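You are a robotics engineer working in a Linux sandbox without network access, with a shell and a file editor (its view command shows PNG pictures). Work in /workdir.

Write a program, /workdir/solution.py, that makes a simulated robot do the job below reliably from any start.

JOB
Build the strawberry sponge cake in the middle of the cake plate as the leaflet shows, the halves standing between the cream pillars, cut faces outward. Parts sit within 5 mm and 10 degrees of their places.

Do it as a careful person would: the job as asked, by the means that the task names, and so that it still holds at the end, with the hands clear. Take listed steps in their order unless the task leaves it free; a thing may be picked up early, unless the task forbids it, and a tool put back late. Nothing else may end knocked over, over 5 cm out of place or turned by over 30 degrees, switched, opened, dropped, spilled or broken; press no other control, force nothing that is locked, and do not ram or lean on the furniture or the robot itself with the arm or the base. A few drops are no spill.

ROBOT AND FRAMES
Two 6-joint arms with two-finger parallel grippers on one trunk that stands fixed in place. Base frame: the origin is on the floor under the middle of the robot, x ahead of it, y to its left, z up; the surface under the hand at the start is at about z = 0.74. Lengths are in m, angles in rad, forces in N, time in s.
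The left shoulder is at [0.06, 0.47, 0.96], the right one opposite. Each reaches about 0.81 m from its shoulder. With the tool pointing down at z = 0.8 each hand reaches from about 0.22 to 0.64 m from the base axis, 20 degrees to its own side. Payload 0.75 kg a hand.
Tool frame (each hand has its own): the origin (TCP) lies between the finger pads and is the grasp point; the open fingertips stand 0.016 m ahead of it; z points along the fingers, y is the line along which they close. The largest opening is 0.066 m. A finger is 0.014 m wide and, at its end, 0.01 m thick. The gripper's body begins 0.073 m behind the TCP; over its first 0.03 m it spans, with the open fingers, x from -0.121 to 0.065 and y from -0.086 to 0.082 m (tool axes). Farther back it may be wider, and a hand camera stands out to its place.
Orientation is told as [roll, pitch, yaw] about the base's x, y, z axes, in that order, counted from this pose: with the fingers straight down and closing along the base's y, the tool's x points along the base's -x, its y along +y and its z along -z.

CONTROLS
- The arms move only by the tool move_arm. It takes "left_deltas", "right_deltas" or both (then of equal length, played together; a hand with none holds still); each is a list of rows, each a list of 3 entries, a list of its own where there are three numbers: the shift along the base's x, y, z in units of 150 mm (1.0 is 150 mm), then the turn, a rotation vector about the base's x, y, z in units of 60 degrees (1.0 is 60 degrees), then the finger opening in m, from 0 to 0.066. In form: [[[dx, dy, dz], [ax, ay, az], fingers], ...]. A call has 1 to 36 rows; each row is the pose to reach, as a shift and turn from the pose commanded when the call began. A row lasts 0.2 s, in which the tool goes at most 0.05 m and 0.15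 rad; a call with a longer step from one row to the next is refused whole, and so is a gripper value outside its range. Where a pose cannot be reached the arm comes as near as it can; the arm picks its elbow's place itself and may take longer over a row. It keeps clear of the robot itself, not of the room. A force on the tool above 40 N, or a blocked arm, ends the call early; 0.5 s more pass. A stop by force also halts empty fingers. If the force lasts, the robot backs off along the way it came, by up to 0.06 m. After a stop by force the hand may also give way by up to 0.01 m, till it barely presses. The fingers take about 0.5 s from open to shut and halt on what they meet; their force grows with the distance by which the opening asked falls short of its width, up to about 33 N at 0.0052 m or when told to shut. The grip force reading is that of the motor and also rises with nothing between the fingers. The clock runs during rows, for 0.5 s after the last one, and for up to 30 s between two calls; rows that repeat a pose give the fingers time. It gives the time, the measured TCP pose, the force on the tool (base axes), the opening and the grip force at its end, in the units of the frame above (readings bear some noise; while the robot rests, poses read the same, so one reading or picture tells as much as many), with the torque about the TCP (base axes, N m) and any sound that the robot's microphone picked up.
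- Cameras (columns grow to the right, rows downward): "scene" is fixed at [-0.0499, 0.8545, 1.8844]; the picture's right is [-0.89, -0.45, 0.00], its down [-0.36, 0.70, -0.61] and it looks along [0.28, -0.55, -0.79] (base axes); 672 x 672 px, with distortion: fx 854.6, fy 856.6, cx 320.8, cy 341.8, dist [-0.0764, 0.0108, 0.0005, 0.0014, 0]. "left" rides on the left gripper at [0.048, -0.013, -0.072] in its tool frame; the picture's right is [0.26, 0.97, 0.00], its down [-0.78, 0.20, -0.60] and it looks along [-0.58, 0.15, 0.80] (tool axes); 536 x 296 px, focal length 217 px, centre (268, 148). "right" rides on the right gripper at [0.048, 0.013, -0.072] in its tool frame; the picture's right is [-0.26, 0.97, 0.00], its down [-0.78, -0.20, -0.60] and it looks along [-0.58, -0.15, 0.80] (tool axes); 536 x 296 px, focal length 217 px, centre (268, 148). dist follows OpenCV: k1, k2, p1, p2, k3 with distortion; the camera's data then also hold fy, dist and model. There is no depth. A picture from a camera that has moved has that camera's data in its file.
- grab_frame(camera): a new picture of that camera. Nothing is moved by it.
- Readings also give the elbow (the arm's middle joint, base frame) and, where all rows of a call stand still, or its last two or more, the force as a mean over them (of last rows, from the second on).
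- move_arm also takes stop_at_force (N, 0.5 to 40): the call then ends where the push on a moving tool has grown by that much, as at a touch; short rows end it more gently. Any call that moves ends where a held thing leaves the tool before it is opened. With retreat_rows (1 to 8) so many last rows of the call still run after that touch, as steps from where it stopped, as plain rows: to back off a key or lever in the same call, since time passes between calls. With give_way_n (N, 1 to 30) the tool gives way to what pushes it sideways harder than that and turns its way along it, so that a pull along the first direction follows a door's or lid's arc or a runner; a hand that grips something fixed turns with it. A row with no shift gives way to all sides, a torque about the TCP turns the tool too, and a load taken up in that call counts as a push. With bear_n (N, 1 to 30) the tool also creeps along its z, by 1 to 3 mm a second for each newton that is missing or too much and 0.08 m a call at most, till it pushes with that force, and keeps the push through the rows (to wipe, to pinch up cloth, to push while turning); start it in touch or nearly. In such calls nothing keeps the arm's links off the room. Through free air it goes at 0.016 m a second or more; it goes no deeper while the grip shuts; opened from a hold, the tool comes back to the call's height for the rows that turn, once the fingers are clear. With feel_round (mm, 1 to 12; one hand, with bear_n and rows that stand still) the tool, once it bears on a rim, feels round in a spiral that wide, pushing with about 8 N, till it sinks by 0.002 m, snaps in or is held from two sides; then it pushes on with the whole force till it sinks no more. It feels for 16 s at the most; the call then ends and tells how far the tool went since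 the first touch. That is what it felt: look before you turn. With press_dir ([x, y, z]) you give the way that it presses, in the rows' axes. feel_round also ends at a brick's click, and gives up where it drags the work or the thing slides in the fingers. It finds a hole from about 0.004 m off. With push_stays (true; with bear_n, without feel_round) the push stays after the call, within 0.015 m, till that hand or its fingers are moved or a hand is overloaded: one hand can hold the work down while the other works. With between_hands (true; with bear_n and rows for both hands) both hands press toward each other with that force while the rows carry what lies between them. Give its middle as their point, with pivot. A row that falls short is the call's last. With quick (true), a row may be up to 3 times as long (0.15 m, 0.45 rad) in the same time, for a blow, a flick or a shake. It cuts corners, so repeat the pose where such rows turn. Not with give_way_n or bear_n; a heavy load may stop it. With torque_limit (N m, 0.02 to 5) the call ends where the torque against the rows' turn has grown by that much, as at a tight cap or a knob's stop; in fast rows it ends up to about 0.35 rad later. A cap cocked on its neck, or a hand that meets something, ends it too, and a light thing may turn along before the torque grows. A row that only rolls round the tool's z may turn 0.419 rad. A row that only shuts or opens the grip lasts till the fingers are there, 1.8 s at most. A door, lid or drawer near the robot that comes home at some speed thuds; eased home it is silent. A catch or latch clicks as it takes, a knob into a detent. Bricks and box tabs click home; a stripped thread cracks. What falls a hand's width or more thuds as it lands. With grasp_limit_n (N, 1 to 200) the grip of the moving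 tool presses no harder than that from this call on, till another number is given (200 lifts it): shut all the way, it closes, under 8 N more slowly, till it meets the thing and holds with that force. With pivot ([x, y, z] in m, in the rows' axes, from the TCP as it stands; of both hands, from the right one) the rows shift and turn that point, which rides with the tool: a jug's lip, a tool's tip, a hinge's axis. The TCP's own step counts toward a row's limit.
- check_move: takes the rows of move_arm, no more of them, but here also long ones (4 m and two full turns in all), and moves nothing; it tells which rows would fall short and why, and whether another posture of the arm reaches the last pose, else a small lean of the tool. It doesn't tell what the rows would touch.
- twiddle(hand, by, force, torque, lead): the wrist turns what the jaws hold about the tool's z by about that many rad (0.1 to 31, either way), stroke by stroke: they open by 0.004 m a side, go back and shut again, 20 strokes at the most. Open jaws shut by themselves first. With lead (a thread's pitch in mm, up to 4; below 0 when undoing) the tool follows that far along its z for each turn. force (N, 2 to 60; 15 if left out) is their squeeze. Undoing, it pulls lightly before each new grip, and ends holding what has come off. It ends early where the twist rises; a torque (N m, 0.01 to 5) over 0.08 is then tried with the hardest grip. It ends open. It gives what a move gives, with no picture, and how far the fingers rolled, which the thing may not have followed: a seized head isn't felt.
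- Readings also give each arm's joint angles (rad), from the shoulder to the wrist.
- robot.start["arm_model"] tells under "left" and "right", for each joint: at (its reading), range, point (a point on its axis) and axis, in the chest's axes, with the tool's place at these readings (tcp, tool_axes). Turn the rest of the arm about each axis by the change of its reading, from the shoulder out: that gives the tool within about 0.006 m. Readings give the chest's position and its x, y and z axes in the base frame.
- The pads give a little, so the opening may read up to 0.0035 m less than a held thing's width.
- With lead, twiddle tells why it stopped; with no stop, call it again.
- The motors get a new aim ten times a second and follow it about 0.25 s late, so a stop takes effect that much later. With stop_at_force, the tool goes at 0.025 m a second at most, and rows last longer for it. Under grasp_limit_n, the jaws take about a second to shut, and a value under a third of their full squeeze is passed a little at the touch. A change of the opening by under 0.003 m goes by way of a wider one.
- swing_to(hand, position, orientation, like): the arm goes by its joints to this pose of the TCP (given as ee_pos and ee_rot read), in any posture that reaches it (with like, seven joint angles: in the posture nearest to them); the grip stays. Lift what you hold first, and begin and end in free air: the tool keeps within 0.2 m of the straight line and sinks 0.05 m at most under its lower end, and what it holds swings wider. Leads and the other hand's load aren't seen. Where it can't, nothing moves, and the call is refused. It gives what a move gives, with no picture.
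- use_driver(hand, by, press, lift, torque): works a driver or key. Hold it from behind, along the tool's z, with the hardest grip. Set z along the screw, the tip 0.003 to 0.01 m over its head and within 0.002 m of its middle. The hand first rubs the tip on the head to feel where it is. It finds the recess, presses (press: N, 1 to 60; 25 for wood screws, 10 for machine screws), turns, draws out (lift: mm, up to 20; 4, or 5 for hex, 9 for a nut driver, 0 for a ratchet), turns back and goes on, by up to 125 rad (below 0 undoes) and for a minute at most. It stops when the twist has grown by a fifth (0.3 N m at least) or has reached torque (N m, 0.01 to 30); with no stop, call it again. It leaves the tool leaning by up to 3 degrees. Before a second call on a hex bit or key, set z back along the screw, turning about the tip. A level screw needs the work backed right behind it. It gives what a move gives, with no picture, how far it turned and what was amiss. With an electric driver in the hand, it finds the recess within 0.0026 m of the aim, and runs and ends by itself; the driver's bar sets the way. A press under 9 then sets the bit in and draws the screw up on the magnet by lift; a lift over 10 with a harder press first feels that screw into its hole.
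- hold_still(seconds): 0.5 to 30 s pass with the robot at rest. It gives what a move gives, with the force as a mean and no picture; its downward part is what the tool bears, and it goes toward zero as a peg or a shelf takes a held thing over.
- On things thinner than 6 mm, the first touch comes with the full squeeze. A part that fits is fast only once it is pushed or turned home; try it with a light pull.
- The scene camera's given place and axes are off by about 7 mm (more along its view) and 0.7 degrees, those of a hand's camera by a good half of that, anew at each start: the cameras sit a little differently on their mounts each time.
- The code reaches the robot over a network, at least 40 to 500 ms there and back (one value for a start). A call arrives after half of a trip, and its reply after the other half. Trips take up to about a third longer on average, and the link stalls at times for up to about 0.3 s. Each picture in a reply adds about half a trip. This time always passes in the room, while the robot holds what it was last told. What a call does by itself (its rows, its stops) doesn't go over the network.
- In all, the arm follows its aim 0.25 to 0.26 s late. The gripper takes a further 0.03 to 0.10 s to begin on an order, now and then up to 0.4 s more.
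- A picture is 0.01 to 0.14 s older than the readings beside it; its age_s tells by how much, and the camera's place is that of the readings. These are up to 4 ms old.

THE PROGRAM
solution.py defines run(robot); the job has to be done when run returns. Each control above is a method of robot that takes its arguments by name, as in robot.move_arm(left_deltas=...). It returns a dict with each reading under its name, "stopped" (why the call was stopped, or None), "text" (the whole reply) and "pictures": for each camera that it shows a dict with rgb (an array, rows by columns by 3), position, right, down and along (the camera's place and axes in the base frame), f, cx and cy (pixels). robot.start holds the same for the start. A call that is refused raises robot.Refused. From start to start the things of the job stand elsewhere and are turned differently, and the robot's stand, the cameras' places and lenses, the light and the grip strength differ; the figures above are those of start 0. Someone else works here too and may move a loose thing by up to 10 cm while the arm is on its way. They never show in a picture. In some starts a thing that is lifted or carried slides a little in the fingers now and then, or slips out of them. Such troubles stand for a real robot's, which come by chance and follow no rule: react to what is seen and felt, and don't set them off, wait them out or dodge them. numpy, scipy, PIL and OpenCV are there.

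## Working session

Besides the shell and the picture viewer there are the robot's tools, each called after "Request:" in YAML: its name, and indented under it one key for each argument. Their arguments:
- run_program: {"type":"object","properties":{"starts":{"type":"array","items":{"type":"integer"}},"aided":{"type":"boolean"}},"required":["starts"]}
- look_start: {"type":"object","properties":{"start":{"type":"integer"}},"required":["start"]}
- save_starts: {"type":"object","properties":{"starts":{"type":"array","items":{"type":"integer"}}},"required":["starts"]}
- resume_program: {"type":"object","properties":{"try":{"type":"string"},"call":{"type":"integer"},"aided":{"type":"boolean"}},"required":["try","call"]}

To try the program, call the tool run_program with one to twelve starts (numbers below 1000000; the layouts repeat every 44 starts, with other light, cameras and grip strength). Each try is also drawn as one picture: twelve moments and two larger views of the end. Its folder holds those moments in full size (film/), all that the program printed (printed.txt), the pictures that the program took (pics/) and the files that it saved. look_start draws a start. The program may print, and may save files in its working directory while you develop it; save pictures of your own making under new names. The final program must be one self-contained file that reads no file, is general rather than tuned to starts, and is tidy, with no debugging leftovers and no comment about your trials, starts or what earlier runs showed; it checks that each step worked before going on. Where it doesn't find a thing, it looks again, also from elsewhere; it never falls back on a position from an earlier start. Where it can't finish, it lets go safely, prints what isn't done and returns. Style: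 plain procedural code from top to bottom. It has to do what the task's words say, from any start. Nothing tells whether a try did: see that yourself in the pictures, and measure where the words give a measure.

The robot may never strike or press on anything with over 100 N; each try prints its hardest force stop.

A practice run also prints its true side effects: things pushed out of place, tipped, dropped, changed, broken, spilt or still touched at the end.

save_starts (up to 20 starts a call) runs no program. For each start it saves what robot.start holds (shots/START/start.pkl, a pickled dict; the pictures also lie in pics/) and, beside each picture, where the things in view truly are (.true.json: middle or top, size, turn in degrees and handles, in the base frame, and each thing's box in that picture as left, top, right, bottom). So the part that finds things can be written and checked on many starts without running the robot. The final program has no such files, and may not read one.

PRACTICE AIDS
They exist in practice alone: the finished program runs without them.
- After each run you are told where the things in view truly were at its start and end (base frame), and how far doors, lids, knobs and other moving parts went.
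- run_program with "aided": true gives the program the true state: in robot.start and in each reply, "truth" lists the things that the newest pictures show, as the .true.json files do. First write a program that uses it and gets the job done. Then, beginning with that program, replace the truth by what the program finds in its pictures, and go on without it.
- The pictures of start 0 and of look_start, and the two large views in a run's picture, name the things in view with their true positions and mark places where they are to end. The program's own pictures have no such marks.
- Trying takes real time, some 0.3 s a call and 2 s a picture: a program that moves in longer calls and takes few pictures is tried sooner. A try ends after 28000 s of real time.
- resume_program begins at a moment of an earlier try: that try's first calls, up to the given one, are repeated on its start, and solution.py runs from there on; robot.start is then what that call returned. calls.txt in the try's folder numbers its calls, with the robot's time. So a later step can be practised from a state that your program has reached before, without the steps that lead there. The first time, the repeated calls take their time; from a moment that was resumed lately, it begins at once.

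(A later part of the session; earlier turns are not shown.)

```bash
cd /workdir; cat src/30_motion* src/40_camera*
```

```text
# ---------------------------------------------------------------- motion

def sag(q):
    """By how much the soft joints must be led to bear the arm's weight."""
    upper, fore = np.sin(q[1] + KINK), np.sin(q[1] + q[2])
    return 1e-3 * np.array([0, -11 * (upper + fore), -8 * fore, 8 * fore * np.sin(q[3]) * np.sin(q[4]), 0, 0])


def command_for(hand, q):
    """The pose to command for the joints to read q, ahead of sag and friction."""
    return forward(hand, q + sag(q) + FRICTION_LAG * world.arm[hand].moving, NO_ERRORS)


def renew_command(hand):
    """Takes the arm to rest where the robot's own commanded pose puts it."""
    world.arm[hand].command = command_for(hand, joints(hand))


def send(hand, poses, **options):
    """Plays the commanded poses as rows, minding the grip; tells whether they all ran."""
    arm = world.arm[hand]
    for first in range(0, len(poses), 20):
        part, (p0, R0) = poses[first:first + 20], arm.command
        rows = [[((p - p0) / 0.15).tolist(), (turn_between(R0, R) / SIXTH).tolist(), arm.opening] for p, R in part]
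        world.reply = world.robot.move_arm(**{hand + "_deltas": rows}, **options)
        arm.command, (p, R) = part[-1], read_pose(hand)
        ran = not world.reply["stopped"] and length(p - part[-1][0]) < 0.07 and length(turn_between(R, part[-1][1])) < 0.2
        if not ran:
            log("ASTRAY", (p - arm.command[0]) * 1e3, np.degrees(turn_between(R, arm.command[1])))
            renew_command(hand)
        if arm.hop and abs(gap(hand) - arm.hop.grip.width) > arm.hop.grip.play:
            log("BAD GRIP", gap(hand))
            raise Lost("the %s is not held as it should be" % arm.hop.thing.kind)
        if not ran:
            return False
    return True


def drive(hand, path):
    """Follows a path of joint angles, one to a row."""
    arm = world.arm[hand]
    poses, before, stroke = [arm.command], joints(hand), np.zeros(6)
    for q in path:
        stroke = np.where(stroke * (q - before) > 0, stroke, 0) + q - before
        arm.moving, before = np.where(np.abs(stroke) > 0.002, np.sign(stroke), arm.moving), q
        (p0, R0), (p, R) = poses[-1], command_for(hand, q)
        twist = turn_between(R0, R)
        count = int(max(length(p - p0) / 0.049, length(twist) / 0.147)) + 1
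        poses += [(p0 + (p - p0) * k, rotation(twist * k) @ R0) for k in np.arange(1, count + 1) / count]
    return send(hand, poses[1:] + poses[-1:])


def paced(hand, path, step):
    """Spaces a dense joint path into rows of at most step, starting and ending gently."""
    p, R = forward(hand, path)
    cost = np.maximum(length(np.diff(p, axis=0)) / step, length(turn_between(R[:-1], R[1:])) / 0.135)
    done = np.r_[0, np.cumsum(cost + 1e-9)]
    speed = np.ones(int(done[-1] + 2.2))
    speed[0], speed[-1] = 0.5, 0.3
    marks = np.cumsum(speed) / speed.sum() * done[-1]
    return np.stack([np.interp(marks, done, angles) for angles in path.T], -1)


def straight(hand, start, end):
    share = np.linspace(0, 1, 12)[:, None]
    return inverse(hand, start[0] + share * (end[0] - start[0]),
                   rotation(share * turn_between(start[1], end[1])) @ start[1])


def trim(hand, p, R, gain):
    """Learns from where the free hand has come to rest; returns by how much it missed p."""
    arm, (p_now, R_now) = world.arm[hand], tool(hand)
    arm.command = arm.command[0] - gain * (p - p_now), rotation(-gain * turn_between(R_now, R)) @ arm.command[1]
    return p - p_now


def glide(hand, p, R, step=0.012, gain=0.0):
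    """A straight move; returns by how much the hand missed p."""
    path = straight(hand, tool(hand), (p, R))
    ran = drive(hand, paced(hand, path, step))
    return trim(hand, *forward(hand, path[-1]), gain * ran)


def travel(hand, p, R):
    """Goes to a pose through the air, over whatever is in the way."""
    for _ in range(3):
        p0, R0 = tool(hand)
        ends = hand_room(hand, np.array([p0, p]), np.array([R0, R]))
        for height in np.arange(min(p0[2], p[2]), 1.12, 0.02):
            up, down = (np.r_[a[:2], max(a[2], height)] for a in (p0, p))
            across = np.linspace(inverse(hand, up, R0), inverse(hand, down, R), 40)
            share = np.linspace(0, 1, 40)
            margin = np.minimum(0.05, 0.2 * np.minimum(share, 1 - share) * length(p - p0) + 0.025)
            if (hand_room(hand, *forward(hand, across)) > np.minimum(margin, max(0.02, ends.min() - 0.005))).all():
                break
        legs = [straight(hand, (p0, R0), (up, R0))] if up[2] > p0[2] + 0.001 else []
        legs += [across] + ([straight(hand, (down, R), (p, R))] if down[2] > p[2] + 0.001 else [])
        if drive(hand, np.vstack([paced(hand, leg, 0.036) for leg in legs])):
            trim(hand, *forward(hand, legs[-1][-1]), 0.5)
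            return
        p0, R0 = tool(hand)
        glide(hand, p0 + 0.04 * UP, R0)
    raise Lost("the %s arm is blocked" % hand)


def use(hand):
    """Parks every arm but this one on its own side."""
    for other in HANDS:
        if other != hand and not world.arm[other].parked:
            travel(other, np.array([0.26, 0.5 * SIDE[other], 1.03]), attitude(0.0, 0.0))
        world.arm[other].parked = other != hand


def fingers(hand, opening, **options):
    """Opens or shuts the fingers; returns how far apart they end."""
    arm = world.arm[hand]
    arm.opening = float(opening)
    send(hand, [arm.command] * 2, **options)
    return gap(hand)


# ---------------------------------------------------------------- cameras

def picture_axes(picture):
    return np.array([picture["right"], picture["down"], picture["along"]]).T


def camera_pose(hand, q, errors):
    """Where the camera truly is when the joints read q."""
    shift, axes = world.arm[hand].mount
    p, R = forward(hand, q, errors)
    return p + R @ (shift + errors[MOUNT_SHIFT]), R @ rotation(errors[MOUNT_TURN]) @ axes


def project(view, points):
    local = (points - view.p) @ view.R
    return local[..., :2] / np.maximum(local[..., 2:], 0.004) * view.f + view.centre


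def snap(hand):
    """A picture of a hand's camera, as colour maps that are blank where the fingers are."""
    arm, picture = world.arm[hand], world.robot.grab_frame(camera=hand)["pictures"][hand]
    R = picture_axes(picture) @ arm.mount[1].T
    view = Record(hand=hand, f=picture["f"], centre=np.array([picture["cx"], picture["cy"]]),
                  q=readings(hand, picture["position"] - R @ arm.mount[0], R))
    view.p, view.R = camera_pose(hand, view.q, arm.errors)
    light = np.log(picture["rgb"].astype(np.float32) + 12)
    blind = np.zeros(light.shape[:2], np.uint8)
    for sign in (1, -1):
        points = place(*forward(hand, view.q), finger(gap(hand), sign))
        cv2.fillConvexPoly(blind, cv2.convexHull(project(view, points).astype(np.int32)), 1)
    light[cv2.dilate(blind, np.ones((13, 13), np.uint8)) > 0] = np.nan
    r, g, b = np.moveaxis(light, -1, 0)
    view.maps = {"red": r - g + 0.6 * (b - g), "green": g - r + 0.6 * (g - b), "dark": -r, "wood": g - b}
    return view


def sample(view, colour, pixels):
    return map_coordinates(view.maps[colour], [pixels[..., 1], pixels[..., 0]], order=1, cval=np.nan)


def colour_at(view, colour, points):
    return sample(view, colour, project(view, points))


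def average(values, axis=0, doubt=0.0):
    """The mean of the values that were seen, drawn toward zero where few were."""
    values = np.asarray(values)
    return np.nansum(values, axis) / (np.isfinite(values).sum(axis) + doubt + 1e-9)


def in_sight(eye, points, obstacles):
    """Whether the lines from the eye to the points pass clear of the obstacles' cylinders."""
    ray = (eye - points)[..., None, :]
    aside, rise = obstacles[:, :2] - points[..., None, :2], obstacles[:, 3] - points[..., None, 2]
    share = np.clip((aside * ray[..., :2]).sum(-1) / (length(ray[..., :2]) ** 2 + 1e-9), 0, rise / ray[..., 2])
    return ~((length(aside - share[..., None] * ray[..., :2]) < obstacles[:, 2] - 0.002) & (rise > 0.003)).any(-1)


def ground_grid(around, reach, step):
    x, y = (np.arange(c - r, c + r + step / 2, step) for c, r in zip(around[:2], np.broadcast_to(reach, 2)))
    return np.stack(np.broadcast_arrays(x[:, None], y, around[2]), -1)


def best_of(candidates, scores):
    index = np.unravel_index(np.argmax(scores), scores.shape)
    return candidates[index], scores[index]


# ---------------------------------------------------------------- plate and sponges

def border_score(views, points, normals, coarseness):
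    """How well wood shows outside a border and none inside it."""
    shift = (0.002 + 0.008 * coarseness) * normals
    return np.mean([np.clip(np.nan_to_num(colour_at(view, "wood", points + shift) - colour_at(view, "wood", points - shift)),
                            -0.3, 0.3).mean(-1) for view in views], 0)


def spot_plate(views, near, reach):
    """Roughly where the plate is, going by its edge."""
    grid, normals = ground_grid(np.r_[near[:2], PLATE_TOP], reach, 0.01), outward(np.arange(32) * np.pi / 16)
    return best_of(grid, border_score(views, grid[..., None, :] + 0.11 * normals, normals, 2.5))[0]


def plate_votes(view, grid, step):
    """How well a thin green ring of the plate's size shows round each point of the grid."""
    top = np.nan_to_num(colour_at(view, "green", grid), nan=0.0).astype(np.float32)
    ridge = np.clip(top - cv2.medianBlur(top, 5), 0, 0.1) * (top > -0.15)
    offsets = length(ground_grid(np.zeros(3), 0.1, step)) - KINDS["plate"].circles[0][3]
    ring, halo = np.exp(-(offsets / 0.004) ** 2), np.exp(-(offsets / 0.01) ** 2)
    return cv2.filter2D(ridge, -1, ring / ring.sum() - halo / halo.sum(), borderType=cv2.BORDER_CONSTANT)


def find_plate(views, near):
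    """The plate near a point, going by its green ring, and how well that shows."""
    grid = ground_grid(np.r_[near[:2], PLATE_TOP], 0.15, 0.002)
    votes = np.mean([plate_votes(view, grid, 0.002) for view in views], 0)
    p, score = best_of(grid[50:-50, 50:-50], votes[50:-50, 50:-50])
    return new_thing("plate", np.r_[p[:2], TABLE]), score


def band_votes(view, p, R):
    """How well the pink band of a sponge shows, point by point, for each of these poses."""
    eye = (view.p - p)[:, None] @ R
    ring = 0.079 * outward(bearing(eye) + np.linspace(-1, 1, 9))
    below, low, high, above = (colour_at(view, "red", place(p, R, ring + z * UP)) for z in (-0.005, 0.006, 0.016, 0.027))
    return np.where(unit(eye - ring)[..., 2] < 0.92, np.clip(np.minimum(low - below, high - above), -0.05, 0.15), np.nan)


def find_sponge(kind, views, near, reach, lean=0.0):
    """A sponge within reach of a point, other than those that are known; lean is how much it may be tilted."""
    def score(p, R, _):
        votes = average(np.hstack([band_votes(view, p, R) for view in views]), 1, doubt=5)
        for other in sponges():
            votes[length(p - other.p) < 0.055] = 0
        return votes

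    p = ground_grid(near, reach, 0.002 if lean else 0.004).reshape(-1, 3)
    R = rotation(dice.normal(size=p.shape) * (lean, lean, 0))
    if world.trays:
        p[:, 2] = floor_under(p, for_sponge=True) + 0.08 * length(R[:, :2, 2])
    p, R, best = search(score, p, R, np.array([0.006, 0.006, 0.03 * lean, 0.4 * lean, 0.4 * lean, 0]))
    return new_thing(kind, p, R), best


def nest_score(view, sponge, R):
    rings = np.vstack([lathe([(radius, z)]) + (x, y, 0) for x, y, z, radius, _, _ in KINDS[sponge.kind].circles[2:]])
    return np.clip(colour_at(view, "red", place(sponge.p, R, rings)), 0, 0.4)


def pillar_score(view, sponge, R):
    pillars = np.vstack([PILLAR + foot for foot in six(0.064, 0)])
    pixels, normals = outline(view, place(sponge.p, R, pillars).reshape(-1, len(PILLAR), 3), 48)
    step = sample(view, "dark", pixels + 1.2 * normals) - sample(view, "dark", pixels - 1.2 * normals)
    return np.minimum(np.abs(step), 0.25).reshape(len(R), -1)


def find_yaw(views, sponge):
    """Turns the sponge's record by the least angle that matches its pillars or nests to the pictures."""
    top_score = pillar_score if sponge.kind == "pillared sponge" else nest_score
    R = sponge.R @ turn(2, np.radians(np.arange(-30, 30, 0.5)))
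    scores = average(np.hstack([top_score(view, sponge, R) for view in views]), 1)
    sponge.R = R[gaussian_filter1d(scores, 2, mode="wrap").argmax()]


def trace(view, thing, reach):
    """Finds the thing's circles in a picture, at most reach pixels from where they are expected."""
    rays, circles, scales = [], [], []
    steps = np.arange(-reach - 6, reach + 6.1, 0.25)
    for x, y, z, radius, colour, style in KINDS[thing.kind].circles:
        ring = outward(np.linspace(0, 2 * np.pi, max(12, int(800 * radius)), endpoint=False))
        points, out = place(thing.p, thing.R, radius * ring + (x, y, z)), ring @ thing.R.T
        pixels = project(view, points)
        across = unit(project(view, points + 1e-4 * np.cross(thing.R[:, 2], out)) - pixels)[:, ::-1] * (1, -1)
        scale = 1e4 * (across * (project(view, points + 1e-4 * out) - pixels)).sum(-1)
        across *= np.sign(scale)[:, None]
        profile = sample(view, colour, pixels[:, None] + across[:, None] * steps[:, None])
        soft = gaussian_filter1d(profile, 3, axis=1, truncate=2)
        if style == "line":
            response = soft - np.maximum(np.roll(soft, 12, 1), np.roll(soft, -12, 1))
        elif style == "rope":
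            response = gaussian_filter1d(profile, 8, axis=1, truncate=2) - gaussian_filter1d(profile, 24, axis=1, truncate=1)
        else:
            response = (np.roll(soft, 3, 1) - np.roll(soft, -3, 1)) * (-1 if style == "top" else 1)
        response = response[:, 24:-24]
        best = response.argmax(1)
        good = (response.max(1) > 0.04) & (best > 0) & (best < response.shape[1] - 1)
        good &= in_sight(view.p, points, posts(without=thing)) & (length(points - view.p) < 0.5)
        if style in ("top", "foot"):
            good &= (unit(view.p - points) * out).sum(-1) > 0.35
        found = pixels + across * steps[24:-24][best, None]
        rays.append(np.c_[(found - view.centre) / view.f, np.ones(len(found))][good])
        circles.append(np.tile((x, y, z, radius), (good.sum(), 1)))
        scales.append(np.abs(scale[good]))
    return Record(view=view, thing=thing, rays=np.vstack(rays), circles=np.vstack(circles), scales=np.hstack(scales))


def misfit(sighting, camera, pose):
    """By how many pixels the traced points miss their circles."""
    eye, rays = (camera[0] - pose[0]) @ pose[1], sighting.rays @ camera[1].T @ pose[1]
    points = eye + rays * ((sighting.circles[:, 2] - eye[2]) / rays[:, 2])[:, None]
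    return (length(points[:, :2] - sighting.circles[:, :2]) - sighting.circles[:, 3]) * sighting.scales


def adjust(sightings, tolerance, hands=()):
    """Fits the things, and the errors of these hands, to the sightings; returns how many points fit in each."""
    things = list({id(s.thing): s.thing for s in sightings}.values())
    views = list({id(s.view): s.view for s in sightings}.values())
    freedoms = np.eye(6) if things[0].fallen else np.eye(6)[[0, 1, 5]]
    count = len(things) * len(freedoms)

    def unpack(x):
        moves, errors = x[:count].reshape(len(things), -1) @ freedoms, dict(zip(hands, x[count:].reshape(-1, len(NO_ERRORS))))
        poses = {id(t): (t.p + move[:3], rotation(move[3:]) @ t.R) for t, move in zip(things, moves)}
        cameras = {id(v): camera_pose(v.hand, v.q, errors[v.hand]) if v.hand in hands else (v.p, v.R) for v in views}
        return poses, cameras, errors

    def misfits(x):
        poses, cameras, _ = unpack(x)
        return [misfit(s, cameras[id(s.view)], poses[id(s.thing)]) for s in sightings]

    likely = np.hstack([np.full(count, 0.3)] + [LIKELY_ERRORS] * len(hands))
    x = np.hstack([np.zeros(count)] + [world.arm[hand].errors for hand in hands])
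    for _ in range(4):
        miss = np.hstack(misfits(x))
        slopes = np.stack([(np.hstack(misfits(x + 1e-6 * e)) - miss) / 1e-6 for e in np.eye(len(x))], -1)
        step = np.zeros(len(x))
        for _ in range(8):
            weighted = slopes.T / (1 + ((miss + slopes @ step) / tolerance) ** 2) / 9
            step = -np.linalg.solve(weighted @ slopes + np.diag(likely ** -2), weighted @ miss + x / likely ** 2)
        x += step
        if np.abs(step).max() < 0.003:
            break
    counts = np.array([(np.abs(miss) < 1.5).sum() for miss in misfits(x)])
    poses, cameras, errors = unpack(x)
    for thing in things:
        thing.p, thing.R = poses[id(thing)]
    for view in views:
        view.p, view.R = cameras[id(view)]
    for hand in hands:
        world.arm[hand].errors = errors[hand]
    return counts
```

```bash
cd /workdir; cat src/50_parts* src/55_look*
```

```text
# ---------------------------------------------------------------- small parts, trays and leaflet

def search(score, p, R, spread, rounds=10):
    """Breeds the poses (p, R) toward the best score(p, R, coarseness); returns the best one and its score."""
    for k in range(rounds):
        coarseness = 0.72 ** k
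        best = np.repeat(np.argsort(-score(p, R, coarseness))[:max(4, 20 - 3 * k)], max(6, 2 * k))
        moves = dice.normal(size=(len(best), 6)) * spread * coarseness
        moves[np.r_[True, np.diff(best) != 0]] = 0
        p, R = p[best] + moves[:, :3], rotation(moves[:, 3:]) @ R[best]
    scores = score(p, R, 0.0)
    return p[scores.argmax()], R[scores.argmax()], scores.max()


def outline(view, points, count=32):
    """Evenly spaced pixels on the outline of each convex body, and the outward normals there."""
    pixels = project(view, points)
    compass = outward(np.arange(24) * np.pi / 12)[:, :2]
    corners = np.take_along_axis(pixels, (compass @ np.swapaxes(pixels, 1, 2)).argmax(-1)[..., None], 1)
    sides = np.roll(corners, -1, 1) - corners
    ends = np.cumsum(length(sides), 1)
    marks = ends[:, -1:] * (np.arange(count) + 0.5) / count
    rows, side = np.arange(len(points))[:, None], (ends[:, None] < marks[..., None]).sum(-1)
    along = unit(sides[rows, side])
    return corners[rows, side] + sides[rows, side] - along * (ends[rows, side] - marks)[..., None], along[..., ::-1] * (1, -1)


def contrast(view, colour, points, coarseness):
    """How much more of the colour lies inside each body's outline than outside it, point by point."""
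    pixels, normals = outline(view, points)
    width = 1.2 + 0.004 * coarseness * view.f / length(points[0, 0] - view.p)
    inside, outside = (np.clip(sample(view, colour, pixels + k * width * normals), 0, 0.8) for k in (-1, 1))
    return np.tanh(2 * (inside - outside))


def floor_under(p, for_sponge=False):
    """The height of what lies under these points; a sponge rests on the other's pillars."""
    floor = np.full(p.shape[:-1], TABLE)
    for tray in world.trays:
        floor = np.where(over_rim(tray, p) < 0, TRAY_FLOOR, floor)
    for thing in world.things:
        if thing.kind in ("plate", "pedestal") or "sponge" in thing.kind:
            shape = KINDS[thing.kind].posts
            top = thing.p[2] + (shape[:, 2].max() if for_sponge else shape[0, 2])
            floor = np.where(length((p - thing.p)[..., :2]) < shape[0, 3], np.maximum(floor, top), floor)
    return floor


def match(kind, views, p, R, coarseness=0.0, stuck=False):
    """How well the pictures show a part with its middle at each of these poses; of a stuck one, only the head shows."""
    return np.mean([average(contrast(view, colour, place(p, R, points - middle(kind)), coarseness), -1, doubt=4)
                    for view in views for colour, points in KINDS[kind].bodies[:1 if stuck else 2]], 0)


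def shows(views, thing):
    """Whether the core of a small part has its colour in all these pictures."""
    colour, points = KINDS[thing.kind].bodies[0]
    core = place(centre(thing), thing.R, 0.65 * (points - middle(thing.kind)))
    strengths = [colour_at(view, colour, core) for view in views]
    return all((strength > 0.5).sum() >= 0.7 * np.isfinite(strength).sum() for strength in strengths)


def fit_part(kind, views, near, doubt, way, like=np.eye(3), yaw_doubt=np.pi):
    """The pose of a part with its middle near a point: "resting" tilted as in like, "leaning" anyhow, or "stuck" in a hole."""
    points, leaning = hull(kind) - middle(kind), way == "leaning"

    def above_floor(p, R):
        return p[..., 2] + (R[..., 2, :] @ points.T).min(-1) - floor_under(p)

    def rest(p, R):
        return p - above_floor(p, R)[..., None] * UP if way == "resting" else p

    def score(p, R, coarseness):
        afloat = np.maximum(0, np.abs(above_floor(p, R)) - 0.005) * leaning
        return match(kind, views, rest(p, R), R, coarseness, way == "stuck") - 20 * afloat

    free = np.array([1, 1, way != "resting", leaning, leaning, 1])
    R = turn(2, yaw_doubt * dice.uniform(-1, 1, 200)) @ like
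    if leaning:
        R = np.vstack([R, turn(2, dice.uniform(-np.pi, np.pi, 200))])
        R = np.vstack([Rotation.random(600, dice).as_matrix(), rotation(0.15 * dice.normal(size=(400, 3))) @ R])
    p = near + dice.normal(size=(len(R), 3)) * free[:3] * doubt
    if leaning:
        p -= above_floor(p, R)[:, None] * UP
    p, R, best = search(score, p, R, free * ([0.003] * 3 + [0.3] * 3), 12 if leaning else 10)
    p = rest(p, R)
    if KINDS[kind].spins > 1:
        R = turn(2, bearing(R[:, 2])) @ turn(1, np.arccos(min(1, R[2, 2])))
    thing = new_thing(kind, p - R @ middle(kind), R)
    thing.score = best
    return thing


def fit_toppled(kind, views, near, doubt):
    """The pose of a part that is not upright: lying flat, unless leaning on something fits clearly better."""
    flat = max((fit_part(kind, views, near, doubt, "resting", R) for R in turn(1, KINDS[kind].lies)), key=lambda fit: fit.score)
    leaning = fit_part(kind, views, near, doubt, "leaning", flat.R, 0.1)
    log("toppled %.2f %.2f" % (flat.score, leaning.score))
    return leaning if leaning.score > flat.score + 0.3 * KINDS[kind].sure else flat


def unhidden(view, points):
    """Whether points can be seen past the sponges and what may stand on them; on a sponge, past its pillars and hub."""
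    bulk = np.reshape([(*sponge.p[:2], 0.08, posts_of(sponge)[:, 3].max()) for sponge in sponges()], (-1, 4))
    seen, aboard = in_sight(view.p, points, bulk), (length(points[:, None, :2] - bulk[:, :2]) < 0.08).any(1)
    seen[aboard] = in_sight(view.p, points[aboard], np.vstack([posts_of(sponge) for sponge in sponges()]))
    return seen


def colour_spots(views, colour, height):
    """Points at a height over the table where all pictures agree on a strong colour, the largest spots first."""
    grid = ground_grid(np.array([world.back - 0.21, 0, 0]), (0.21, 0.72), 0.003)
    grid[..., 2] = floor_under(grid) + height
    votes = []
    for view in views:
        strength = np.clip((colour_at(view, colour, grid) - 0.25) / 0.3, 0, 1)
        strength[length(grid - view.p) > 0.6] = np.nan
        seen = np.isfinite(strength)
        strength[seen] = np.where(unhidden(view, grid[seen]), strength[seen], np.nan)
        votes.append(strength)
    agreed = (average(votes, doubt=0.45) > 0.72) & (grid[..., 0] > world.front - 0.01)
    size = cv2.GaussianBlur(agreed.astype(np.float32), (0, 0), 2)
    spots = []
    while size.max() > 0.2:
        spots.append(best_of(grid, size)[0])
        size[length((grid - spots[-1])[..., :2]) < 0.024] = 0
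    return spots


def best_views(views, point, count):
    """The nearest pictures that show the point."""
    ring = point + 0.015 * outward(np.arange(6) * SIXTH)
    shown = [view for view in views
             if (np.isfinite(colour_at(view, "red", ring)) & unhidden(view, ring)).mean() > 0.8]
    return sorted(shown, key=lambda view: length(view.p - point))[:count]


def find_tray(views, near, reach):
    """The pose of a tray within reach of a point, going by its rim."""
    along = np.linspace(-0.85, 0.85, 14)[:, None]
    normals = np.repeat(outward(np.arange(4) * np.pi / 2), len(along), 0)
    rim = (normals + np.tile(along, (4, 1)) * np.cross(UP, normals)) * np.r_[TRAY_HALF, 0]
    p = ground_grid(np.r_[near[:2], TRAY_RIM - 0.002], reach, 0.01).reshape(-1, 3)
    p, R, score = search(lambda p, R, coarseness: border_score(views, place(p, R, rim), place(0 * p, R, normals), coarseness),
                         p, turn(2, np.zeros(len(p))), np.array([0.008, 0.008, 0, 0, 0, 0.03]))
    return Record(p=p, R=R, score=score)


def find_wood_end(views, start, direction):
    """The x at which the table's wood ends, going from start ahead (1) or back (-1)."""
    grid = ground_grid(np.r_[start[:2] + (0.2 * direction, 0), TABLE], (0.2, 0.12), 0.004)
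    wood = np.median(average([colour_at(view, "wood", grid) for view in views]), 1)[::direction]
    steps = gaussian_filter1d(wood, 1.5, order=1)
    return grid[::direction, 0, 0][np.argmax(steps < 0.5 * steps.min()) + 1]


# ---------------------------------------------------------------- looking

def viewpoints(hand, target, distance, aims, without):
    """Free hand poses that put the target at one of the aims in the picture, the lines of view, and how hidden it is."""
    shift, axes = world.arm[hand].mount
    heading, tilt, aim = (a.ravel() for a in np.meshgrid(np.arange(-180, 180, 20), np.arange(-30, 61, 15), range(len(aims))))
    R = attitude(np.radians(heading), np.radians(tilt))
    gaze = unit(np.c_[np.array(aims) * (SIDE[hand], 1), np.ones(len(aims))]) @ axes.T
    line = (R @ gaze[aim, :, None])[..., 0]
    eye = target - distance * line
    p = eye - R @ shift
    good = reachable(hand, p, R) & (line[:, 2] < -0.45) & (p[:, 2] > (TABLE if world.trays else ABOVE_ALL))
    good[good] = hand_room(hand, p[good], R[good]) > 0.025
    spots = target + 0.01 * np.vstack([np.eye(3), -np.eye(3)[:2]])
    hidden = 1 - in_sight(eye[good, None], spots, posts(without)).mean(-1)
    return p[good], R[good], line[good], hidden


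def look(hand, target, distance, aims, steepness, without=None, count=2):
    """Takes pictures of the target from different sides, with as little travel as may be."""
    use(hand)
    stretches = np.array([1, 1.3, 1.7, 2.2])
    options = [viewpoints(hand, target, distance * stretch, aims, without) for stretch in stretches]
    p, R, line, hidden = (np.concatenate(column) for column in zip(*options))
    if not len(p):
        raise Unfinished("the %s hand cannot look at %s" % (hand, target.round(2)))
    farther = np.repeat(stretches, [len(option[0]) for option in options])
    views = []
    for _ in range(count):
        cost = (0.6 * np.abs(inverse(hand, p, R) - joints(hand)).max(-1) + 2.5 * np.abs(line[:, 2] + steepness)
                + 15 * np.maximum(0, -line[:, 2] - steepness - 0.07) + 3 * hidden + 2 * farther + 0.2 * dice.random(len(p)))
        for view in views:
            cost += 10 * np.maximum(0, 0.55 - length(line - unit(target - view.p)))
        travel(hand, p[cost.argmin()], R[cost.argmin()])
        views.append(snap(hand))
    return views


def look_across(view, target):
    """The other hand's picture of what a hand holds, taken across the line of that hand's own view."""
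    other, body = HANDS[view.hand == "left"], new_thing("hand", *tool(view.hand))
    world.things.append(body)
    try:
        options = [viewpoints(other, target, distance, CLOSE_AIMS + CAKE_AIMS, body) for distance in (0.19, 0.23, 0.27, 0.32)]
        p, R, line, hidden = (np.concatenate(column) for column in zip(*options))
        if not len(p):
            return []
        best = np.argmin(3 * (line @ unit(target - view.p)) ** 2 - 4 * line[:, 2] + 8 * length(p - target) + 3 * hidden
                         + 0.6 * np.abs(inverse(other, p, R) - joints(other)).max(-1))
        world.arm[other].parked = False
        travel(other, p[best], R[best])
        views = [snap(other)]
        use(view.hand)
        return views
    finally:
        forget(body)


def look_all_round(hand, target, count):
    """Takes pictures of the target in postures that differ as much as may be."""
    use(hand)
    options = [viewpoints(hand, target, distance, WIDE_AIMS, None) for distance in (0.19, 0.25, 0.31)]
    p, R, _, _ = (np.concatenate(column) for column in zip(*options))
    q = inverse(hand, p, R)
    spread = q * (2, 1, 1, 1, 1, 0.6)
    chosen = [int(np.argmin(length(p - target) + np.abs(q[:, 5])))] if len(p) else []
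    while 0 < len(chosen) < count:
        gaps = length(spread[:, None] - spread[chosen]).min(1)
        chosen.append(int(np.argmax(np.where(np.abs(q[:, 5]) < 2.2, gaps, 0))))
    views = []
    for k in sorted(chosen, key=lambda k: q[k, 5]):
        travel(hand, p[k], R[k])
        views.append(snap(hand))
    return views


def overview(hand, askew=0.0):
    """Pictures of this hand's side of the table, from high up; askew turns the hand for a fresh look."""
    use(hand)
    fingers(hand, WIDEST)
    views = []
    for x, y, heading, tilt in OVERVIEW:
        travel(hand, np.array([x, y * SIDE[hand], 1.02]), attitude(np.radians(heading * SIDE[hand]) + askew, np.radians(tilt)))
        views.append(snap(hand))
    return views
```

```bash
cd /workdir; cat src/57_find*
```

```text
# ---------------------------------------------------------------- knowing where things are

def the(kind):
    return known(kind)[0]


def calibrate(views, near):
    """Finds each arm's errors from the plate's rings in pictures from many sides."""
    sightings = []
    for view in views:
        seen, score = find_plate([view], near)
        if score > 0.003:
            sightings.append(trace(view, seen, 6))
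    log("calibrate", near, [sum(s.view.hand == hand for s in sightings) for hand in HANDS])
    if min(sum(s.view.hand == hand for s in sightings) for hand in HANDS) < 4:
        raise Lost("the plate")
    plate = new_thing("plate", np.median([s.thing.p for s in sightings], 0))
    for sighting in sightings:
        sighting.thing = plate
    adjust(sightings, 20, HANDS)
    adjust(sightings, 2, HANDS)
    adjust([trace(view, plate, 4) for view in views], 1, HANDS)
    return plate


def look_at_sponge(hand, p, without):
    use(hand)
    fingers(hand, WIDEST)
    return look(hand, p + 0.015 * UP, 0.24, CAKE_AIMS, 0.7, without)


def survey(askew):
    """Finds the plate, the sponges and the trays, and calibrates both arms on them; returns the pictures."""
    mid_side = {hand: np.array([0.58, 0.32 * SIDE[hand], PEDESTAL]) for hand in HANDS}
    world.things, world.trays = [], []
    views = overview("left", askew) + overview("right", askew)
    plate = spot_plate(views, np.array([0.5, 0.0]), 0.24)
    for hand, kind in SPONGES.items():
        sponge, score = find_sponge(kind, [view for view in views if view.hand == hand], mid_side[hand], 0.18)
        if score < 0.015:
            raise Lost("the " + kind)
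        world.things.append(sponge)
    world.back = min(sponge.p[0] for sponge in world.things) + 0.09
    for hand, kind in SPONGES.items():
        views += look_all_round(hand, plate, 5) + look_at_sponge(hand, the(kind).p, the(kind))
    world.things = [calibrate(views, plate)]
    for hand, kind in SPONGES.items():
        own = [view for view in views if view.hand == hand]
        world.things.append(find_sponge(kind, own, mid_side[hand], 0.18)[0])
        find_yaw(own[-2:], the(kind))
    for reach in (5, 3, 2):
        counts = adjust([trace(view, thing, reach) for view in views for thing in world.things], reach / 4, HANDS)
    log("survey", counts.reshape(len(views), -1).T, [np.degrees(world.arm[h].errors[:6]) for h in HANDS])
    if counts.reshape(len(views), -1).sum(0).min() < 60:
        raise Lost("the plate or a sponge")
    for hand, kind in SPONGES.items():
        sponge = the(kind)
        tray = find_tray([view for view in views if length(view.p - sponge.p) < 0.5], sponge.p - (0.075, 0, 0), 0.04)
        world.trays.append(tray)
        for fixture, x, y in (("pedestal", 0.075, 0), ("holder", -0.026, -0.099 * SIDE[hand])):
            world.things.append(new_thing(fixture, np.r_[(tray.p + tray.R @ (x, y, 0))[:2], TRAY_FLOOR]))
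    between = np.mean([tray.p for tray in world.trays], 0)
    world.back, world.front = find_wood_end(views, between, 1), find_wood_end(views, between, -1)
    return views


def layers():
    """The plate and the sponges that lie on it, from the bottom up."""
    plate = the("plate")
    return [plate] + [sponge for sponge in sponges() if length((sponge.p - plate.p)[:2]) < 0.065 and not sponge.fallen]


def on_cake(thing):
    return length((centre(thing) - layers()[-1].p)[:2]) < 0.08 and centre(thing)[2] > PLATE_TOP + 0.03


def riders(layer):
    """The small parts that a sponge bears."""
    shifts = [(thing, centre(thing) - layer.p) for thing in world.things if thing.kind in SMALL and "sponge" in layer.kind]
    return [thing for thing, shift in shifts
            if length(shift[:2]) < (0.015 if KINDS[thing.kind].sunk else 0.08) and 0.03 < shift[2] < 0.09]


def missing(kind):
    return KINDS[kind].count - len(known(kind))


def add_parts(views, spots, kinds, way):
    """Takes the spots that look most like a missing part for such parts."""
    fits = [(fit_part(kind, best_views(views, spot, 3), spot, 0.004, way), spot)
            for spot in spots if best_views(views, spot, 1) for kind in kinds if missing(kind) and vacant(spot, kind)]
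    for part, spot in sorted(fits, key=lambda fit: -fit[0].score):
        enough = KINDS[part.kind].sure * (0.65 if on_cake(part) or part.kind == "rose" else 1)
        if way == "stuck":
            enough = 0.25 if length((centre(part) - spot)[:2]) < 0.01 else np.inf
        DEV.fits.append((part.kind, way, part.score, centre(part), missing(part.kind), vacant(centre(part), part.kind)))
        if missing(part.kind) and part.score > enough and vacant(centre(part), part.kind):
            world.things.append(part)


def vacant(p, kind, rose_rim=0.03):
    """Whether no known small part of this kind's colour is at a point."""
    alike = [thing for thing in world.things if thing.kind in SMALL and (thing.kind == "pick") == (kind == "pick")]
    sizes = [(rose_rim, rose_rim, 0.021) if thing.kind == "rose" else 0.021 for thing in alike]
    return all(length((p - centre(thing)) @ thing.R / size) > 1 for thing, size in zip(alike, sizes))


def take_stock(views):
    """Drops the loose small parts that the pictures do not bear out, and finds the missing ones."""
    for thing in [thing for thing in world.things if thing.kind in SMALL and not on_cake(thing)]:
        shown = best_views(views, centre(thing), 3)
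        if not shows(shown, thing) and match(thing.kind, shown, centre(thing)[None], thing.R[None], 0.5)[0] < 0.15:
            forget(thing)
    add_parts(views, [holder.p + 0.0775 * UP for holder in known("holder")], ("pick",), "stuck")
    for kind in ("pick", "rose") if len(layers()) == 3 else ():
        add_parts(views, [centre(places(kind)[0])], (kind,), "stuck")
    red = colour_spots(views, "red", 0.014)
    add_parts(views, red, ("half", "berry"), "resting")
    add_parts(views, red, ("rose", "half", "berry"), "leaning")
    add_parts(views, colour_spots(views, "green", 0.008), ("pick",), "leaning")


def search_table(kind):
    """Looks over the whole table, from new sides each time, till all parts of this kind are known."""
    for _ in range(4):
        if not missing(kind):
            return
        hands, askew = sorted(HANDS, key=lambda hand: world.arm[hand].parked), dice.uniform(-0.6, 0.6)
        views = [view for hand in hands for view in overview(hand, askew)]
        views += sight(hands[-1], layers())
        take_stock(views)
        log("stock", [missing(k) for k in SMALL])
    if missing(kind):
        raise Unfinished("a %s cannot be found" % kind)


def fit_round(views, stack):
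    """Fits a stack of round things to the pictures; tells whether enough of the circles at its foot and top were found."""
    for reach in (7, 4, 2):
        if "sponge" in stack[-1].kind:
            find_yaw(views, stack[-1])
        counts = adjust([trace(view, thing, reach) for thing in stack for view in views], reach / 4)
    log("counts", counts)
    counts, top = counts.reshape(len(stack), -1).sum(1), stack[-1]
    band = average(np.hstack([band_votes(view, top.p[None], top.R[None])[0] for view in views]), doubt=2)
    log("band %.3f" % band)
    return counts[0] >= 12 and counts[-1] >= (36 if top.kind == "plate" or band > 0.04 else 120)


def take_along(group, before, after):
    """Moves the records of things that stand on one that has moved."""
    motion = after.R @ before.R.T
    for rider in group:
        rider.p, rider.R = after.p + motion @ (rider.p - before.p), motion @ rider.R


def settle(sponge):
    """Takes a fallen sponge for sound again if it lies level; the halves that it may have struck must be seen anew."""
    if sponge.kind == "nested sponge" and length((sponge.p - the("pillared sponge").p)[:2]) < 0.2:
        for half in known("half"):
            half.seen_by = None
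    forget(sponge)
    floor = floor_under(sponge.p, for_sponge=True)
    world.things.append(sponge)
    if sponge.R[2, 2] > 0.995 and abs(sponge.p[2] - floor) < 0.0035:
        sponge.p, sponge.R, sponge.fallen = np.r_[sponge.p[:2], floor], turn(2, bearing(sponge.R[:, 0])), False


def sight(hand, stack):
    """Measures the plate with its sponges, or one sponge, afresh; looks farther round if it has moved or fallen.

    A covered sponge shows too little to be measured well, and is taken to go with the plate.
    """
    before, borne = [new_thing(layer.kind, layer.p, layer.R) for layer in stack], [riders(layer) for layer in stack]
    for attempt in range(6):
        views = look_at_sponge(hand, stack[-1].p, stack[-1])
        if (attempt or not stack[0].fallen) and fit_round(views, stack):
            break
        views += overview(hand, dice.uniform(-0.6, 0.6)) if attempt else []
        for layer in stack:
            forget(layer)
        for layer, old in zip(stack, before):
            layer.fallen = stack[0].kind != "plate"
            if layer.kind == "plate":
                found, _ = find_plate(views, spot_plate(views, old.p, 0.13))
            else:
                found, _ = find_sponge(layer.kind, views, old.p, 0.24 if layer.fallen else 0.13, 0.2 * layer.fallen)
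            layer.p, layer.R = found.p, found.R @ turn(2, bearing(old.R[:, 0]))
            world.things.append(layer)
    else:
        raise Unfinished("the %s cannot be found" % stack[-1].kind)
    log("sight", hand, [(t.kind[:3], (t.p - b.p)[:2] * 1e3, round(np.degrees(bearing(t.R[:, 0])), 1)) for t, b in zip(stack, before)])
    if len(stack) == 3:
        stack[1].p, stack[1].R = before[1].p + stack[0].p - before[0].p, before[1].R
    if stack[0].fallen:
        log("FALLEN", stack[0].p * 1e3, "tilt %.1f" % np.degrees(np.arccos(min(1, stack[0].R[2, 2]))))
        settle(stack[0])
    for layer, old, group in zip(stack, before, borne):
        take_along(group, old, layer)
        layer.seen_by = hand
        for rider in group if length(layer.p - old.p) > 0.012 else ():
            rider.seen_by = None
    return views


def examine(hand, thing):
    """Measures a small part in two close pictures."""
    kind, near, shape = thing.kind, centre(thing), KINDS[thing.kind]
    use(hand)
    if kind == "rose":
        fingers(hand, WIDEST)
    views = look(hand, near, 0.15, WIDE_AIMS if kind == "rose" else CLOSE_AIMS, 0.95, thing)
    stands, way = upright(thing), "stuck" if shape.sunk else "resting"
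    found = fit_part(kind, views, near, 0.004, way) if stands else fit_toppled(kind, views, near, 0.004)
    if stands and kind == "half" and on_cake(thing):
        unturned = fit_part(kind, views, near, 0.003, way, turn(2, bearing(thing.R[:, 0])), 0.3)
        log("unturned %.2f %.2f" % (unturned.score, found.score))
        found = unturned if unturned.score > found.score - 0.08 else found
    if stands and shape.sunk and length((centre(found) - near)[:2]) > 0.01:
        found.score = 0.0
    if found.score < shape.sure + (0.1 if shape.sunk else 0.15):
        other = fit_toppled(kind, views, near, 0.008) if stands or shape.sunk else fit_part(kind, views, near, 0.008, way)
        log("other", "%.2f %.2f" % (found.score, other.score), other.R[2, 2])
        if other.score > found.score + 0.08 and (other.R[2, 2] < (0.85 if shape.sunk else 0.985) or not stands):
            found = other
    log("examine", hand, kind, "%.2f" % found.score, (centre(found) - near) * 1e3, "tilt %.0f" % np.degrees(np.arccos(min(1, found.R[2, 2]))))
    forget(thing)
    seen = found.score > 0.65 * shape.sure or found.score > 0.1 and shows(views, found)
    if not seen or not vacant(centre(found), kind, 0.021 if found.score > shape.sure else 0.03):
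        raise Lost("a %s is not where it was" % kind)
    thing.p, thing.R, thing.looks = found.p, found.R, thing.looks + 1
    thing.seen_by, thing.seen_at, thing.views = hand, found.p, views
    world.things.append(thing)


def measure(hand, thing):
    if thing.kind in SMALL:
        examine(hand, thing)
    else:
        sight(hand, layers() if any(thing is layer for layer in layers()) else [thing])
```

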